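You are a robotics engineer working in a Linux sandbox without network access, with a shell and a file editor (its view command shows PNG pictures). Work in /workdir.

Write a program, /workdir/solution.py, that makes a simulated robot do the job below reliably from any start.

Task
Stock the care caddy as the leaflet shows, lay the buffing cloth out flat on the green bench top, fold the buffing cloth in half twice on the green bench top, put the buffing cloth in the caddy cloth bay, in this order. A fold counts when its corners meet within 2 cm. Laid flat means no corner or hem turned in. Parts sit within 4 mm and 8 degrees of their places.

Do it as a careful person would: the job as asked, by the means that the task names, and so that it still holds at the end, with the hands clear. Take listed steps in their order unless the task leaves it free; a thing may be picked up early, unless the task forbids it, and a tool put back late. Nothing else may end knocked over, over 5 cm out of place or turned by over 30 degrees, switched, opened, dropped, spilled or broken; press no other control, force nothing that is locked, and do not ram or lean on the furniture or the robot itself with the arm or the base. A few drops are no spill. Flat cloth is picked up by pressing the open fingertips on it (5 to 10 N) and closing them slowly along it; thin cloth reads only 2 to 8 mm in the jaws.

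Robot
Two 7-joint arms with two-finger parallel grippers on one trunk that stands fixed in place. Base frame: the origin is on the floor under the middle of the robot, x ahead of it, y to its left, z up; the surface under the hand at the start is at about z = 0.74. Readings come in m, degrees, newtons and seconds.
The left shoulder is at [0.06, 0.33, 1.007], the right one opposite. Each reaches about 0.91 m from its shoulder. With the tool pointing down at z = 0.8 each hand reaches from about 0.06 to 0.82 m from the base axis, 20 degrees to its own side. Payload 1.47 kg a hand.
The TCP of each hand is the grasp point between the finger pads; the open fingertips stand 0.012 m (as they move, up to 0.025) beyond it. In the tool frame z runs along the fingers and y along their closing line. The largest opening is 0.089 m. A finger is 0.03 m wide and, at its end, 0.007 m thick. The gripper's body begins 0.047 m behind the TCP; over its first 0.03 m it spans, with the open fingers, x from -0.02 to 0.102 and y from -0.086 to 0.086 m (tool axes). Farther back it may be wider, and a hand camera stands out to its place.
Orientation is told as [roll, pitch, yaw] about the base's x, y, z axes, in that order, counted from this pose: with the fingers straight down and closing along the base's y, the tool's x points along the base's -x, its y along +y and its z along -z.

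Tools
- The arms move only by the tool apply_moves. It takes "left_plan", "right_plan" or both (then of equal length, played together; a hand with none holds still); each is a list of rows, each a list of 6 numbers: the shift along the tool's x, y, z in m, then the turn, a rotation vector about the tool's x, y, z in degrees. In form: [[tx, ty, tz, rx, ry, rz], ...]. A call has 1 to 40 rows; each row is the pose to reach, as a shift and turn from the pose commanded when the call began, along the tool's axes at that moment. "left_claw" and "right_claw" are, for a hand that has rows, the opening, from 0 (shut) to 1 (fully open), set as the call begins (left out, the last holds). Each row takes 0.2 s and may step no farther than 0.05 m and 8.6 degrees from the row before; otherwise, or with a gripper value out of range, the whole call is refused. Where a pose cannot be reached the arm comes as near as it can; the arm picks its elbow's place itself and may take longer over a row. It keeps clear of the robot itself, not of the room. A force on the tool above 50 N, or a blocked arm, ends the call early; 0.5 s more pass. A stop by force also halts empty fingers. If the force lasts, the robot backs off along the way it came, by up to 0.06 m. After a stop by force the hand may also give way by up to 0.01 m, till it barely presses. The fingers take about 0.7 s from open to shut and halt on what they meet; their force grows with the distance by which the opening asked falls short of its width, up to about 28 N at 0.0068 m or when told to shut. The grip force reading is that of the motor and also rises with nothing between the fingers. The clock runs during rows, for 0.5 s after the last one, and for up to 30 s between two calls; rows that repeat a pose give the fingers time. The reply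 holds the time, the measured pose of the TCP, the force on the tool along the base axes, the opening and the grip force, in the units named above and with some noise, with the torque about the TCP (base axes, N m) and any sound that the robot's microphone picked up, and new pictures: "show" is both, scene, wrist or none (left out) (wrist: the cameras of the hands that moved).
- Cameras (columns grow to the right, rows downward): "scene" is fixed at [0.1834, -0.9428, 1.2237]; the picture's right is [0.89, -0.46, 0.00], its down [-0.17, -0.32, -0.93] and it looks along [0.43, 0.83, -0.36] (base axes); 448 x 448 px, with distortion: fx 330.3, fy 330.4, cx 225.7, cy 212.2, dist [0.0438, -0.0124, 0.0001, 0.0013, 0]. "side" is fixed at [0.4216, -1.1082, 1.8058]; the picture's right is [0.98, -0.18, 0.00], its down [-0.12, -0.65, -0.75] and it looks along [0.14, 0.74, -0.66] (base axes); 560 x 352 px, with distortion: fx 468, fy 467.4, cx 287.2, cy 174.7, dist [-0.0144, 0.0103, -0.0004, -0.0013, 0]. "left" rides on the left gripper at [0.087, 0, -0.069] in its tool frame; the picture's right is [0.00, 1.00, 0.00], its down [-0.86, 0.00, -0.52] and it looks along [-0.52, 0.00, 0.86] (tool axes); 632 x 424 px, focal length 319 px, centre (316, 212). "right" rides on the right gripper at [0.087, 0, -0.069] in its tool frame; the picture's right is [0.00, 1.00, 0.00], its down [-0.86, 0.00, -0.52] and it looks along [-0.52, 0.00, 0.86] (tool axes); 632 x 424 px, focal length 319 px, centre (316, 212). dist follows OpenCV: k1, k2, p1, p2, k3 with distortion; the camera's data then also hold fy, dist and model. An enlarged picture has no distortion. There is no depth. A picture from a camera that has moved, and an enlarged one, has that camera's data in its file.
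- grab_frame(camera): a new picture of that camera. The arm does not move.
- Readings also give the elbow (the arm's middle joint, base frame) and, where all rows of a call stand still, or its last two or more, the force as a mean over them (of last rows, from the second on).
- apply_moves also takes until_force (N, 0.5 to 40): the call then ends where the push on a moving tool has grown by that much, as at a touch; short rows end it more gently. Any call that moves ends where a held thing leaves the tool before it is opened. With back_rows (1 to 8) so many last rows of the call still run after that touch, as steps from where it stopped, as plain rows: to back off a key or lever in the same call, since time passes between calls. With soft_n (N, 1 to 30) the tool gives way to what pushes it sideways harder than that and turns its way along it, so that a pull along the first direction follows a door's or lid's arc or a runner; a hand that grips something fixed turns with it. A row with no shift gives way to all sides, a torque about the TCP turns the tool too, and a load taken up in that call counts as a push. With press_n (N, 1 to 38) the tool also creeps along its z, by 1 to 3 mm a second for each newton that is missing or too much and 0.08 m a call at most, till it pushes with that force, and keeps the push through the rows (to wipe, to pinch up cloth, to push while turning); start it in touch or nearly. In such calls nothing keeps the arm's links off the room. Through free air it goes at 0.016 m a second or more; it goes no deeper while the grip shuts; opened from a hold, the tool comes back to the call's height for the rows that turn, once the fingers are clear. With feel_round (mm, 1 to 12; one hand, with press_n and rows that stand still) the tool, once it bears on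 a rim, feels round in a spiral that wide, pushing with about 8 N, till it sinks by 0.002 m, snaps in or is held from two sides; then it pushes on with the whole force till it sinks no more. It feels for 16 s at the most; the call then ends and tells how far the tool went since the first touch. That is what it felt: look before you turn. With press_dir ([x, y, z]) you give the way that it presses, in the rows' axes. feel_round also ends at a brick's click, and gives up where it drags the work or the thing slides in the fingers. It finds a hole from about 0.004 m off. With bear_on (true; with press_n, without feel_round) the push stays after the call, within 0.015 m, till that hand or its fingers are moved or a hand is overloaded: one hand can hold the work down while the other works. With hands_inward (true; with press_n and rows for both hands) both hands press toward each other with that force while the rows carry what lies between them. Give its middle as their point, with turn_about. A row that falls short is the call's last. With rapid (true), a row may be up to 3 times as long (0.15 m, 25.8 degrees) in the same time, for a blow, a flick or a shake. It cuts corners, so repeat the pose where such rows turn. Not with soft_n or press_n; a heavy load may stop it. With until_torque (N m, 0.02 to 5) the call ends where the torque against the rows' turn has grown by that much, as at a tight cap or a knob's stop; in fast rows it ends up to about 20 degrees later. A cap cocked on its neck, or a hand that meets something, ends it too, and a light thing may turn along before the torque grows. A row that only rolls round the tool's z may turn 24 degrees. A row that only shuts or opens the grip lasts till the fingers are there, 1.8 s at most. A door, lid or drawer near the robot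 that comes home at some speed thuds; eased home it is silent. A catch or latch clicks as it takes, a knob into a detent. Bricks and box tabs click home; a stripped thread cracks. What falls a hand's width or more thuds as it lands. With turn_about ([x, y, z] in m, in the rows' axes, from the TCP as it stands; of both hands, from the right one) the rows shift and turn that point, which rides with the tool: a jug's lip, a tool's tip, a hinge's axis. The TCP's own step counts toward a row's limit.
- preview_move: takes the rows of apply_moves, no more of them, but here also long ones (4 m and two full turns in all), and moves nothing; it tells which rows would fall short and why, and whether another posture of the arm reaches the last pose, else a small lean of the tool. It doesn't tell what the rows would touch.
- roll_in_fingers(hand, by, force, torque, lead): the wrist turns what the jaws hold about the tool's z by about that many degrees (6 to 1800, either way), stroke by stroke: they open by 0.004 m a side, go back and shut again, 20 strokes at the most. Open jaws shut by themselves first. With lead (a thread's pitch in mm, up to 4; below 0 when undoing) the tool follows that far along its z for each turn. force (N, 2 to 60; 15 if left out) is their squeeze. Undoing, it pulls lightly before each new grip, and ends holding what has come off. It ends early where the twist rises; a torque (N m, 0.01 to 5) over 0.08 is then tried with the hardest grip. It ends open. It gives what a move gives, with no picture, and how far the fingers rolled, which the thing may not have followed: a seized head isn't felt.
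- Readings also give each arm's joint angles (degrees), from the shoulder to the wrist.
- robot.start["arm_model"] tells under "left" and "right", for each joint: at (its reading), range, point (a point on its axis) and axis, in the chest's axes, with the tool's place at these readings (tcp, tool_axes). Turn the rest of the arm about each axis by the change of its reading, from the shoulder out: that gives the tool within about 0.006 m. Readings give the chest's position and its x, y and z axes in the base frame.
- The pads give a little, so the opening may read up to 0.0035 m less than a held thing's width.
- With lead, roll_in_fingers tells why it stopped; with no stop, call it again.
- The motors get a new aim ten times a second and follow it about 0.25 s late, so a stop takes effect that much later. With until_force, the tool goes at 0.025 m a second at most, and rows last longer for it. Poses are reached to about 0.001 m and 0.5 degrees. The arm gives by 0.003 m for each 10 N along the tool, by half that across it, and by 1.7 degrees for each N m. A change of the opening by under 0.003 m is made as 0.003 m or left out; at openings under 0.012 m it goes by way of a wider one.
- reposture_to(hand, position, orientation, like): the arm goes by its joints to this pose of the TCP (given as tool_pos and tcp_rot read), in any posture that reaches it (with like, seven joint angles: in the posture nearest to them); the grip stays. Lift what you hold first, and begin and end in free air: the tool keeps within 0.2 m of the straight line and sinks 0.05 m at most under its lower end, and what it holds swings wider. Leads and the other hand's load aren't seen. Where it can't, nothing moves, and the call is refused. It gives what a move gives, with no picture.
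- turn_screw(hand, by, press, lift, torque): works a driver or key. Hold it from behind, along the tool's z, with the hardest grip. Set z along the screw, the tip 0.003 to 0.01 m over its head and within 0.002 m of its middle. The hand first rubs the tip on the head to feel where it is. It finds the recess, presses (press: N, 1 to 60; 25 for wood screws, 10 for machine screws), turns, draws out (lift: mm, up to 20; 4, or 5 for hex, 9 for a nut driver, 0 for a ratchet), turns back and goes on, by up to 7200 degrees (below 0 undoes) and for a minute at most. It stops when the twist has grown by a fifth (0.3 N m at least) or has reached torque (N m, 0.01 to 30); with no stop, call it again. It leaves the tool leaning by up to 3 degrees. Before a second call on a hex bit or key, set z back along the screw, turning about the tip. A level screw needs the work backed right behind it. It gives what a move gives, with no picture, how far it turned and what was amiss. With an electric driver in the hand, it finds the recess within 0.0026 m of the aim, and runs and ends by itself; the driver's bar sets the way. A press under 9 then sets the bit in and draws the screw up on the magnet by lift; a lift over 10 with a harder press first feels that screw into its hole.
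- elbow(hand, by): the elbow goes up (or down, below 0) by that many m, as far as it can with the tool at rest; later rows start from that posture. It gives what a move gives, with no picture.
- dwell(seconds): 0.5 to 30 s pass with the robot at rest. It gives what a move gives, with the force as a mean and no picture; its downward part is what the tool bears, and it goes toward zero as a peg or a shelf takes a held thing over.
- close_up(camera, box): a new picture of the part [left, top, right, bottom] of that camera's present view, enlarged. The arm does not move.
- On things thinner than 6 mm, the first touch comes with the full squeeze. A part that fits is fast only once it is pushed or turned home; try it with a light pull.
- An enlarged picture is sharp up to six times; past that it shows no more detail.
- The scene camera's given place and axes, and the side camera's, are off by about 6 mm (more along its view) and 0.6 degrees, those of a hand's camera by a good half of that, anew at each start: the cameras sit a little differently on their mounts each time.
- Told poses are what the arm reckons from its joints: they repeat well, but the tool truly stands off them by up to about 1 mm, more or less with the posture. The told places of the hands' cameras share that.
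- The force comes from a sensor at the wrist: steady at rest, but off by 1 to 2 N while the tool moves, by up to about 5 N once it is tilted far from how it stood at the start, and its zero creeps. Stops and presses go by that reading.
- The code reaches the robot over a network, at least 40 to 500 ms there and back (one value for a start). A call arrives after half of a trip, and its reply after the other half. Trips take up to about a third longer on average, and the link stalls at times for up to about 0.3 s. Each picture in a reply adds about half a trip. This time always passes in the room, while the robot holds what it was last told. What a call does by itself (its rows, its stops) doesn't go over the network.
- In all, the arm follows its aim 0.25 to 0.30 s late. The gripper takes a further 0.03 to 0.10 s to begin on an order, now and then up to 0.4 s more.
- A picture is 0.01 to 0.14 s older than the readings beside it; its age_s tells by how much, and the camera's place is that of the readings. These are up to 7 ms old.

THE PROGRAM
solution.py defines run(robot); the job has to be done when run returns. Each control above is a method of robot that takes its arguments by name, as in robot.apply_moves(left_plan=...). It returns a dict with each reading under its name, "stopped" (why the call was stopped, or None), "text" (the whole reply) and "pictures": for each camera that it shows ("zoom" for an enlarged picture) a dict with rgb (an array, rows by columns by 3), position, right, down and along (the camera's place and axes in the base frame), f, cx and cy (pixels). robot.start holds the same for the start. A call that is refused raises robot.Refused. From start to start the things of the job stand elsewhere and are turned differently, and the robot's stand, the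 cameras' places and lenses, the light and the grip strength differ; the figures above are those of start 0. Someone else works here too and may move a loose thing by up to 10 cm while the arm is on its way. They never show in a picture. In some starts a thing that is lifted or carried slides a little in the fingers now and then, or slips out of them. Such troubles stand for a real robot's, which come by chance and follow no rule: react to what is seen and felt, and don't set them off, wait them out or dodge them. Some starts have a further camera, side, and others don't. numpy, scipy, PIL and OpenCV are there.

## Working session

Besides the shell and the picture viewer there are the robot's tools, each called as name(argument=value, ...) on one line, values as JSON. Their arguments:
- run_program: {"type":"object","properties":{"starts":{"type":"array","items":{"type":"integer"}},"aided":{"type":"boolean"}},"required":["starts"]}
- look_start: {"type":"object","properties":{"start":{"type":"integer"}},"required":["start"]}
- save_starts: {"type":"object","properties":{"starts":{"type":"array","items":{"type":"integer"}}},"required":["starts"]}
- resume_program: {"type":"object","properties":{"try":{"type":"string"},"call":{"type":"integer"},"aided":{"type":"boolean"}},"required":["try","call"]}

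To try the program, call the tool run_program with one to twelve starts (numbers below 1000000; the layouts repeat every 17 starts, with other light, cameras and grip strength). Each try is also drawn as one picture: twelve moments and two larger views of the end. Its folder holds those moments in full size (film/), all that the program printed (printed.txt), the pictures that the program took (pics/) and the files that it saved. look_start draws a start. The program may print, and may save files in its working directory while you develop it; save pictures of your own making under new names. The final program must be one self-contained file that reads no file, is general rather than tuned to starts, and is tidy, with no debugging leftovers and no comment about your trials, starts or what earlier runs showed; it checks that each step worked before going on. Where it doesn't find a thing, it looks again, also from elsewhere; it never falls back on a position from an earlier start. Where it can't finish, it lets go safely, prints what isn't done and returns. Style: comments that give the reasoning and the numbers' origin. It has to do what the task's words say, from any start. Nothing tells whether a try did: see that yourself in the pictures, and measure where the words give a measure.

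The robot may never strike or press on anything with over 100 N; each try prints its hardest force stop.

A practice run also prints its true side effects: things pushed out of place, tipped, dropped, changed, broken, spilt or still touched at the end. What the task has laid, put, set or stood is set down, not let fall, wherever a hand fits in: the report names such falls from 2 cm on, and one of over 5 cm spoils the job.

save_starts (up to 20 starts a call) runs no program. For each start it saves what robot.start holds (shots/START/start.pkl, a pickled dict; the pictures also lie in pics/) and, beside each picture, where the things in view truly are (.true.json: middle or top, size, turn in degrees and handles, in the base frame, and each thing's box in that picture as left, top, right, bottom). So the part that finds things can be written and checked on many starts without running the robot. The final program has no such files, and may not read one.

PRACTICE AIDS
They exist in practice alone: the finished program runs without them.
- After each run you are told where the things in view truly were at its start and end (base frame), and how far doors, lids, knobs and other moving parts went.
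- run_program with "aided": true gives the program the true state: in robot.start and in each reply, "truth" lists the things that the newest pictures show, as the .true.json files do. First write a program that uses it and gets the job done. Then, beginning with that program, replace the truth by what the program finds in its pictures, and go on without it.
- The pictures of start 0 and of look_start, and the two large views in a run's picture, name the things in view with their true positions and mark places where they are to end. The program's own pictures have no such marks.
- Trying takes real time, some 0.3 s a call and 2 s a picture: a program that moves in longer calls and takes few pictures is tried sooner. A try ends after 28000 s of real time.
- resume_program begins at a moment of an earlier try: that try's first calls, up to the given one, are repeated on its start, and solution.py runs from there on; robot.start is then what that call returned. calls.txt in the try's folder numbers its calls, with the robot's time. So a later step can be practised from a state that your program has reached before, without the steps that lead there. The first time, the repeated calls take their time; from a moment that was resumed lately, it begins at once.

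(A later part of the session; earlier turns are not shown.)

```bash
cd /workdir && cp -r dev dev_bak20 && wc -l dev/[a-h]_*.py && sed -n 1,450p dev/g_cloth.py
```

```text
   445 dev/a_motion.py
   209 dev/b_view.py
   475 dev/c_find.py
   287 dev/d_bench.py
   414 dev/e_stock.py
   183 dev/f_cloth.py
   892 dev/g_cloth.py
    15 dev/h_run.py
  2920 total


# ---------------------------------------------------------------------------
# Handling the cloth
# ---------------------------------------------------------------------------
def fingertips(point, rot):
    """The hand's pose with its nearly shut fingertips at that point. When it leans,
    the tips (0.03 by 0.024 m) come lowest with one corner, so that goes there."""
    low = -np.sign(rot[2, 0]) * rot[:, 0]
    corner = at(min(0.011, 0.065 * abs(low[2])) * low, 0.014 * low[2] - 0.012 * abs(rot[2, 1]))
    return point - tip_length(0.01) * rot[:, 2] - corner, rot


def part_of(paths, first, last):
    return {hand: path[first:last] for hand, path in paths.items()}


class Fingers:
    """Plans and makes the hands' moves with the cloth. A path is a list of poses: above the
    place where the fingers take hold, on that place, and then on to where they let go."""

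    BITE = 0.045        # the fingers are set down this far apart: a much shorter span will not buckle
    PRESS = 7.0         # N, of the 5 to 10 that the task gives
    WIDE, FIRM = 0.061, 13.0        # the same for two layers: they take a longer span, and the lower one more grip
    LIGHT = 2.5         # N: too little to drag the lower of two layers along
    BESIDE = 0.008      # a finger that is to miss the cloth is set down this far from its edge
    BARE = 0.001        # the jaws read more than this on any cloth,
    PLEAT = 0.0018      # more than this on a pleat,
    SINGLE = 0.0037     # and no more than this on a pleat of one layer
    DOUBLE = 0.0028     # and more than this on a pleat of two
    LAYER = 0.0014      # the height of a layer under a fingertip
    # For a scoop of so many layers: the push (N), the most that the hand is tipped (radians), and the
    # range of the jaws' reading. The edge comes up as a pleat or, half as thick, upright.
    SCOOPS = {1: (5, 0.03, 0.0012, 0.0048), 2: (7, 0.12, 0.0023, 0.0068), 4: (10, 0.035, 0.005, 0.02)}
    BENT = np.radians(36)       # an elbow that is bent less leaves the arm no reach in reserve

    def __init__(self, bench):
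        self.bench, self.rig = bench, bench.rig
        self.front = bench.caddy.pose[0] - 0.25 if bench.front is None else bench.front
        self.holding = []       # the hands that have the cloth

    def fingertip(self, hand):
        pos, rot = self.rig.pose(hand)
        return pos + tip_length(0.01) * rot[:, 2]

    def held(self, hands=None):
        return all(self.rig.opening(hand) > self.BARE for hand in hands or self.holding)

    # -- planning -----------------------------------------------------------------------
    def clear(self, pose, opening):
        hand, (pos, rot) = hand_points(opening, 0.02), pose
        # `fingertips` has reckoned with the length of the shut fingers.
        pos = pos + (tip_length(0.01) - tip_length(opening)) * rot[:, 2]
        points = pos + hand @ rot.T
        # The caddy's place is known to some 3 mm; a finger that is lower than its rim keeps twice that from it.
        rim = self.bench.caddy.distance(at((0, 0), Caddy.TOP - 0.008) + points[points[:, 2] < Caddy.TOP - 0.006] * (1, 1, 0))
        return (self.bench.clearance(hand, [(pos + 0.004 * UP, rot)]) > 0.002 and rim.min(initial=1) > 0.006
                and all(block.distance(points).min() > 0.012 for block in self.rig.obstacles))

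    def reach(self, hand, point, yaw, opening, partner, least):
        """The pose with the fingertips at the point, leant as little as its reach and the room allow; or None. To press
        on the cloth both fingertips have to be level, so there it leans only about the closing line. With the other hand close by
        at the heading `partner`, the wrist leans away from it, by `least` degrees at least; and away from the trunk, to spare the elbow."""
        rig, outward = self.rig, at(point - self.rig.chain[hand].shoulder, 0)
        toward = bearing(outward) + 180 * (np.linalg.norm(outward) < 0.45) if partner is None else partner
        tilt = 0 if partner is None else np.radians(np.interp(point[0], (0.2, 0.4), (30, 0))) * abs(heading(partner)[1])
        if point[2] < self.bench.caddy.height(point) + 0.003:
            toward, tilt = yaw + 180 * (abs(wrap(toward - yaw)) > 90), 0
        for lean in range(least, 41, 10):
            pose = fingertips(point, turn(heading(90), tilt) @ attitude(yaw, lean, toward))
            q = rig.chain[hand].posture(*pose, rig.SWIVELS[hand][0])
            if q is None or q[3] < self.BENT or rig.off_the_room(*rig.chain[hand].spheres(q)) < 0.012:
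                continue
            if rig.slack({hand: q}, [hand]) > 0.04 and self.clear(pose, opening):
                return pose
        return None

    def route(self, hand, points, yaw, turned=0.0, openings=(BITE, 0.02), partner=None, least=0, turning=(1, 3)):
        """The path on which a hand comes down on the first point and goes through the others, turning by so many degrees
        between the two poses that `turning` numbers; or None. The openings are those at the first point and at the last."""
        poses = []
        aside = (0, -0.07 * (hand == "right" and "left" in self.holding), 0)     # from under the left forearm
        for i, point in enumerate([at(points[0], HOVER - 0.04) + aside] + points):
            by = np.interp(i, turning, (0, turned))
            opening = openings[0] if i < 2 else openings[1] if i == len(points) else 0.01
            lean = np.broadcast_to(least, len(points) + 1)[i]
            poses.append(self.reach(hand, point, yaw + by, opening, None if partner is None else partner + by, lean))
            if poses[-1] is None or points[0][0] < self.front + 0.005:
                return None
        return poses

    def routes(self, hand, points, closing, *args, **options):
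        """The paths for fingers that close along that heading, with the camera on either side; the more upright first."""
        yaws = sorted((closing + 90, closing - 90), key=lambda yaw: abs(wrap(yaw - 205)))
        routes = filter(None, (self.route(hand, points, yaw, *args, **options) for yaw in yaws))
        return sorted(routes, key=lambda poses: round(poses[1][1][2, 2], 1))

    def plan(self, routes):
        """Of each hand's routes, the first that go together, and the joint angles to begin them with."""
        for order in sorted(itertools.product(*(range(len(r)) for r in routes.values())), key=sum):
            paths = {hand: routes[hand][i] for hand, i in zip(routes, order)}
            joints = self.rig.rehearse(paths)
            if joints is not None:
                return paths, joints
        return None

    def plan_for_one(self, points, *args, **options):
        """A plan for the hand that stays more upright on its way through the points; or None."""
        options = [(round(path[1][1][2, 2] + path[-1][1][2, 2], 2), hand, path) for hand in HANDS[::-1]
                   for path in self.routes(hand, points, *args, **options)]
        for _, hand, path in sorted(options, key=lambda o: o[0]):
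            self.bench.park(OTHER[hand])
            plan = self.plan({hand: [path]})
            if plan is not None:
                return plan
        return None

    # -- taking hold ----------------------------------------------------------------------
    def bring(self, paths, joints, bite):
        """Bring the fingertips, that far open, to 0.02 m above the paths' second poses."""
        bench, rig = self.bench, self.rig
        hands = [hand for hand in HANDS[::-1] if hand in paths]

        def travel(order):
            for hand in order:
                for raised in (0, 0.15, 0):
                    bench.travel(hand, (paths[hand][0][0] + raised * UP, paths[hand][0][1]), grip=bite)
                    if rig.swing_elbow(hand, joints[hand]) and not raised:
                        break

        try:
            travel(hands)
        except Failed:      # the hand that came first is in the other's way
            if self.holding:
                raise
            bench.park("right")
            travel(hands[::-1])
        rig.play(self.above(paths, bite, 0.02), step=0.03)

    @staticmethod
    def above(paths, bite, height):
        return {hand: [(path[1][0] + (height + tip_length(bite) - tip_length(0.01)) * UP, path[1][1])] for hand, path in paths.items()}

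    def touch(self, paths, bite, press):
        self.rig.play(self.above(paths, bite, 0.003), step=0.005, until_force=4)
        self.holding = self.holding + list(paths)
        self.rig.grip(list(paths), bite, rows=4, press_n=press)

    def press_on(self, paths, joints, bite, press):
        """Set the open fingertips on the cloth, at the paths' second poses."""
        self.bring(paths, joints, bite)
        self.touch(paths, bite, press)

    def pinch(self, paths, joints, press, thickest=1.0):
        """Pinch up the cloth from above. False, with the cloth smoothed down again and the hands
        clear, if a hand has nothing, or only the bare hem, which would slip out; or too much."""
        rig, hands = self.rig, list(paths)
        self.press_on(paths, joints, self.BITE, press)
        rig.grip(hands, 0.0, rows=5, press_n=press)
        self.debug("shut", hands)
        empty = [hand for hand in hands if rig.opening(hand) <= self.PLEAT]
        if empty and press == self.LIGHT:
            for opening in (self.BITE, 0.0):
                rig.grip(empty, opening, rows=5, press_n=self.PRESS)
            self.debug("shut", hands)
        if all(self.PLEAT < rig.opening(hand) <= thickest for hand in hands):
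            return True
        rig.grip(hands, self.BITE, rows=4, press_n=3)
        self.lift_off(hands)
        return False

    def pinch_double(self, paths, joints, first):
        """Take both layers of the strip by its middle line. The first hand pinches at the fold, which ties the two, pressing hard till
        they have buckled. Raised a little, the strip stands up as a level ridge, one layer nested in the other. The other hand
        closes on that in the air: on the bench it would draw in more of the upper layer. False, with the hands clear, if it fails."""
        rig, second, still = self.rig, OTHER[first], {first: np.zeros(3)}
        self.bring(paths, joints, self.WIDE)
        rig.grip(second, FULL_OPENING)
        self.touch({first: paths[first]}, self.WIDE, self.FIRM)
        self.slide(still, self.WIDE - np.array([0, 0.005, 0.013, 0.025]), self.FIRM)
        self.debug("ridge", [first])
        self.slide(still, np.linspace(self.WIDE - 0.025, 0.013, 3), 6)
        rig.grip(first, 0.0, rows=5, press_n=6)
        self.debug("shut", [first])
        if rig.opening(first) < self.DOUBLE:
            self.slide(still, np.linspace(0.012, self.WIDE + 0.01, 4), 5)
            self.lift_off()
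            return False
        rig.insist({first: paths[first][2:3]}, step=0.015)
        self.debug("tent", [first])
        self.holding = list(HANDS)

        def close_on_ridge(hand, opening, deeper):
            pos, rot = paths[hand][2]
            rig.grip(hand, opening, rows=2)
            rig.insist({hand: [(pos - deeper * UP, rot)]}, step=0.02)
            self.debug("astride", [hand])
            rig.grip(hand, 0.03, rows=1)
            rig.grip(hand, 0.0, rows=3)
            self.debug("shut", [hand])
            return rig.opening(hand) > self.PLEAT

        # A pleat that props the jaws open is doubled in itself. Let go, it springs into a plain one.
        if any(close_on_ridge(second, FULL_OPENING, deeper) for deeper in (0, 0.01)) and rig.opening(first) > self.variant("propped", 0.005):
            close_on_ridge(first, 0.05, 0.005)
        return True

    def slide(self, stays, openings, press, rotation=None):
        """Go from the first of these openings through the others, pressing on the cloth. Of each hand, the
        finger on the side `stays` remains where it is. `rotation` gives the hand's axes at each opening."""
        rig = self.rig
        for before, opening in zip(openings, openings[1:]):
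            paths = {}
            for hand, stay in stays.items():
                pos, rot = rig.pose(hand)
                side, after = np.sign(rot[:, 1] @ stay) / 2, rot if rotation is None else rotation(hand, opening)
                finger = pos + rot @ (0, side * before, tip_length(before))
                paths[hand] = [(finger - after @ (0, side * opening, tip_length(opening)), after)]
            rig.play(paths, step=0.011, grip=opening, hold=1, anyway=True, press_n=press)

    def scoop_point(self, edge, inward, taken):
        return at(edge + (taken - self.BESIDE) / 2 * inward, self.bench.caddy.height(edge + taken * inward))

    def scoop(self, plan, inwards, taken, layers):
        """Pinch up all the layers at an edge; from above, a pinch gets the top one alone. One finger holds them down, and
        the other, set on the bench beside the edge, pushes them up into a pleat. False, with the hands clear, if that fails."""
        rig, bite, (paths, joints), hands = self.rig, taken + self.BESIDE, plan, list(inwards)
        press, steepest, thinnest, thickest = self.SCOOPS[layers]

        def tipped(hand, opening):
            """So that the outer finger stays on the bench, lower than the inner one by the layers' height."""
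            angle = min(layers * self.LAYER / (opening + 0.007), steepest)
            return turn(np.cross(inwards[hand], UP), angle) @ paths[hand][1][1]

        down = {hand: [path[0], (path[1][0] + tip_length(bite) * (path[1][1] - tipped(hand, bite))[:, 2], tipped(hand, bite))]
                for hand, path in paths.items()}
        self.press_on(down, joints, bite, press)
        self.slide(inwards, np.linspace(bite, 0, int(bite / 0.01) + 2), press, tipped)
        rig.grip(hands, 0, rows=4, press_n=press)
        self.debug("scoop", hands)
        # The hem may butt on the outer finger and prop the jaws open. Met aslant, it folds.
        for hand, twist in itertools.product(hands, (20, -20)):
            if rig.opening(hand) > thickest:
                rig.grip(hand, 0.02, rows=3, press_n=2)
                rot = turn(UP, np.radians(twist)) @ tipped(hand, 0.02)
                rig.go(hand, self.fingertip(hand) - tip_length(0.01) * rot[:, 2], rot, anyway=True)
                rig.grip(hand, 0, rows=5, press_n=press)
                self.debug("scoop", [hand])
        if all(thinnest < rig.opening(hand) <= thickest for hand in hands):
            return True
        self.undo(inwards, taken)
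        return False

    def undo(self, inwards, taken):
        """Open from a scoop as it was shut, which spreads the pleat out again."""
        self.slide(inwards, np.linspace(0.012, taken + self.BESIDE + 0.01, 4), 3)
        self.lift_off()

    def stroke(self, strokes, press=5):
        """For each hand a point and a heading: one finger holds the cloth down there, and
        the other strokes it that way as the hand opens. False if that is out of reach."""
        openings = (0.013, 0.033, 0.052, 0.068, 0.08, FULL_OPENING)
        routes = {hand: self.routes(hand, [point, point + 0.038 * heading(way)], way, openings=(openings[0], openings[-1]))
                  for hand, (point, way) in strokes.items()}
        if "right" not in strokes and routes["left"]:
            self.bench.park("right")
        plan = self.plan(routes)
        if plan is None:
            return False
        self.debug("wipe", [], *[(*point[:2], way / 1e3) for point, way in strokes.values()])
        stays = {hand: -heading(way) for hand, (_, way) in strokes.items()}

        def tipped(hand, opening):
            """So that the finger that holds is lower, and bears more, than the one that strokes."""
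            return turn(np.cross(UP, stays[hand]), min(0.0012 / (opening + 0.007), 0.03)) @ plan[0][hand][1][1]

        paths = {hand: [above, (pos + tip_length(0.01) * (rot - tipped(hand, 0))[:, 2], tipped(hand, 0))]
                 for hand, (above, (pos, rot), _) in plan[0].items()}
        self.press_on(paths, plan[1], bite=openings[0], press=press)
        self.slide(stays, openings, press, tipped)
        self.lift_off()
        return True

    def feel(self, plan):
        """The heights of the shut fingertips pressed on each place of the path. Each layer under them adds to it."""
        rig, ((hand, path),), heights = self.rig, plan[0].items(), []
        self.press_on(*plan, bite=0.0, press=5)
        for pos, rot in path[1:]:
            if heights:
                rig.insist({hand: [(rig.pose(hand)[0] + 0.03 * UP, rot), (pos + 0.03 * UP, rot), (pos + 0.012 * UP, rot)]}, step=0.03)
                rig.go(hand, pos, rot, step=0.005, until_force=4, anyway=True)
            rig.grip(hand, 0.0, rows=5, press_n=5)
            heights.append(rig.pose(hand)[0][2] - pos[2])
        self.lift_off()
        return heights

    # -- carrying and letting go ----------------------------------------------------------
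    def carry(self, paths, step=0.02):
        """Move the hands that hold the cloth. Where it slips from one, they go on all the same:
        every path ends with the cloth on the bench, well back from the edge."""
        for _ in range(3):
            if not self.rig.prepare(paths):
                raise Failed("the arms have no clear way with the cloth")
            stopped = self.rig.play(paths, step=step)["stopped"]
            self.debug("carried", list(paths))
            if not stopped:
                return
            if self.held():
                break
            paths = part_of(paths, -2, None)
        raise Failed("an arm was stopped with the cloth")

    def unroll(self, paths, pat=False):
        """Open a little, and go on to the paths' last poses: the finger that trails pushes the pleat over."""
        hands = list(paths)
        self.debug("laid", hands)
        self.rig.grip(hands, 0.02, rows=2)
        self.rig.insist(part_of(paths, -1, None), step=0.01)
        if pat:
            self.rig.grip(hands, 0.02, rows=6, press_n=self.PRESS)
        self.lift_off(hands)

    def lift_off(self, hands=None):
        rig, hands = self.rig, hands or self.holding
        self.holding = [hand for hand in self.holding if hand not in hands]
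        paths = {}
        for hand in hands:
            # A wrist at full stretch cannot rise; leaning the fingers outward brings it nearer.
            pos, rot = rig.pose(hand)
            lean = np.clip(np.radians(55) - rig.joints()[hand][3], 0, 0.2)
            paths[hand] = [(pos + 0.05 * UP, turn(unit(np.cross(pos - rig.chain[hand].shoulder, UP)), lean) @ rot)]
        rig.insist(paths, step=0.02)

    def set_down(self):
        """Lower what the hands still hold onto the bench, and let it go."""
        rig = self.rig
        for hand in self.holding:
            pos, rot = rig.pose(hand)
            path = {hand: [fingertips(at((max(pos[0], self.front + 0.1), pos[1]), self.bench.caddy.height(pos) + 0.02), rot)]}
            if path[hand][0][0][2] < pos[2] and rig.prepare(path):
                rig.play(path, step=0.02, until_force=8)
        if self.holding:
            rig.grip(self.holding, self.BITE, rows=2)
            self.lift_off()


class Cloth(Fingers):
    """Lays the cloth flat, folds it and puts it away, with a look at it between any two moves.

    A pinch leaves a pleat in the jaws. So a hem is always carried over the rest of the cloth, which then trails
    behind the hands, and they go on when they have opened: the pleat unrolls forward, and no hem stays turned in."""

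    HANGING = SIDE - Fingers.BITE               # from a pinch at a hem, so much hangs; the rest is in the jaws
    DRAWN = SIDE * np.sqrt(2) - Fingers.BITE    # and so much from a pinch at a corner

    def __init__(self, bench):
        super().__init__(bench)
        # The cloth's place is on the green top between the caddy and the wall, with room for a finger
        # all round. `near` is the x of its near hem, where the elbows still bend well, and `right` the y of its right one.
        self.near = max(self.front + 0.033, 0.29)
        self.right = 0.05 + max(bench.caddy.point((s * Caddy.HALF[0], Caddy.HALF[1]), 0)[1] for s in (1, -1))
        self.middle = np.array([self.near + SIDE / 2, self.right + SIDE / 2, BENCH])
        # Drawn up over the bench's edge, 0.02 m in front of the green top, a hanging hem is combed
        # straight. The hands lower it at this x, as far out as the robot's own stand leaves room.
        self.edge = max(self.front - 0.055, 0.19)
        self.aside = max(self.right - 0.13, 0)      # close to its shoulder, the left arm is cramped any farther left
        self.spot = self.middle + (0.06, 0.03, 0)      # where to look for it first
        self.spent = []         # since it was last moved: points by which it could not be taken,
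        self.wiped = []         # where it was wiped (from its middle) with its area before that,
        self.shifts = 0         # how often it has been slid along,
        self.misses = 0         # and how often a scoop has been tried at it
        self.known = []         # where its own corners are known to lie
        self.cornered = []      # the hands that hold it by one of its own corners, the surest last
        self.joins = 0          # how often a hand has reached for it since both were free
        self.way = heading(0)   # the way along which it was last trailed
        self.rest = None        # the path on which a hand that has kept its hold would have let go
        self.opened = False     # whether it lay mostly open already before it was last laid
        self.folds = None       # how often it has been folded since it lay flat; None if it is in disorder
        self.spines = []        # the ways that its folds face

    def moved(self, spot):
        self.spot, self.rest = spot, None
        self.spent, self.wiped, self.known, self.shifts, self.misses = [], [], [], 0, 0

    # -- seeing -------------------------------------------------------------------
    def viewpoint(self, hand, spot):
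        """A pose of that hand whose camera has the spot half a metre below it and 8 degrees
        above its axis, which is the middle of what the fingers leave free; or None."""
        own = -1 if hand == "left" else 1
        options = itertools.product((0, 0.08, 0.16, 0.24), (20, 30, 40, 10), (0.52, 0.45), 180 + own * np.array([0, 25, 50]))
        options = sorted(options, key=lambda o: np.hypot(o[0], 0.008 * (o[1] - 24)) - o[2])
        # The robot itself keeps a hand's camera farther from the other forearm than the model does.
        for room, (aside, lean, height, yaw) in itertools.product((0.09, 0.05) if self.holding else (0.05,), options):
            rot = attitude(yaw, lean, yaw + 180)
            eye = at(spot, BENCH + height) + height * np.tan(np.radians(lean - 23)) * heading(yaw) + aside * heading(yaw + 90 * own)
            pose = eye - rot @ CAMERA_AT, rot
            joints = next(self.rig.postures({hand: pose}, choices=1, room=room), None)
            if joints is not None and joints[hand][3] > self.BENT:
                return pose
        return None

    def hover(self, spot):
        """Bring a free hand's camera over the spot; the right one's is the better known. Gives that hand."""
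        for hand in HANDS[::-1]:
            if hand not in self.holding:
                if not self.holding:
                    self.bench.park(OTHER[hand])
                pose = self.viewpoint(hand, spot)
                if pose is not None:
                    self.bench.travel(hand, pose, grip=FULL_OPENING, hold=1)
                    return hand
        raise Failed("no hand can get its camera over the cloth")

    def outline(self, hand, view, z):
        rig, other = self.rig, OTHER[hand]
        pos, rot = rig.pose(other)
        arm = [pos + box_points(box, 0.05) @ rot.T for box in hand_boxes(rig.opening(other))]
        arm += [centre + radius * np.vstack([np.eye(3), -np.eye(3)]) * 1.3
                for centre, radius in zip(*rig.chain[other].spheres(rig.joints()[other])) if radius]
        mask = view.without(arm, base=self.bench.mask(view))
        pixels = Outline.paint(view, mask, view.without([self.bench.caddy.corners()], base=np.ones_like(mask)) == 0)
        return None if pixels is None else Outline(view, pixels, mask, z)

    def look(self):
        """The cloth's outline, from above and enlarged."""
        rig = self.rig
        for spot in (self.spot, self.middle, self.middle + (0.1, 0.15, 0), self.middle + (0, -0.25, 0)):
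            for last in (False, False, True):
                z = self.bench.caddy.height(spot) + (0.002, 0.004, 0.008)[self.folds or 0]      # the height of its edges
                hand = self.hover(spot)
                view = hand_view(rig, hand)
                outline = self.outline(hand, view, z)
                if outline is None:
                    break
                if outline.whole or last or self.holding or np.linalg.norm((outline.middle - spot)[:2]) < 0.02:
                    self.spot = outline.middle
                    rows, columns = np.nonzero(outline.pixels)
                    box = np.clip([columns.min() - 14, rows.min() - 14, columns.max() + 14, rows.max() + 14],
                                  0, view.rgb.shape[1::-1] * 2)
                    view = hand_view(rig, hand, rig.call("close_up", camera=hand, box=box.tolist()))
                    return self.outline(hand, view, z) or outline
                spot = outline.middle
        raise Failed("the cloth is not to be seen")

    def neat(self, outline, folds):
        """Whether this is the outline of the cloth lying flat (0), or in half once or twice. A hem
        turned in makes a side short. Corners 0.02 m apart make a side of the fold 0.01 m long."""
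        corners, stray = outline.quadrangle()
        sides = np.linalg.norm(corners - np.roll(corners, 1, 0), axis=1)
        sizes = SIDE * np.array([(1, 1, 1, 1), (1, 0.5, 1, 0.5), (0.5, 0.5, 0.5, 0.5)][folds])
```

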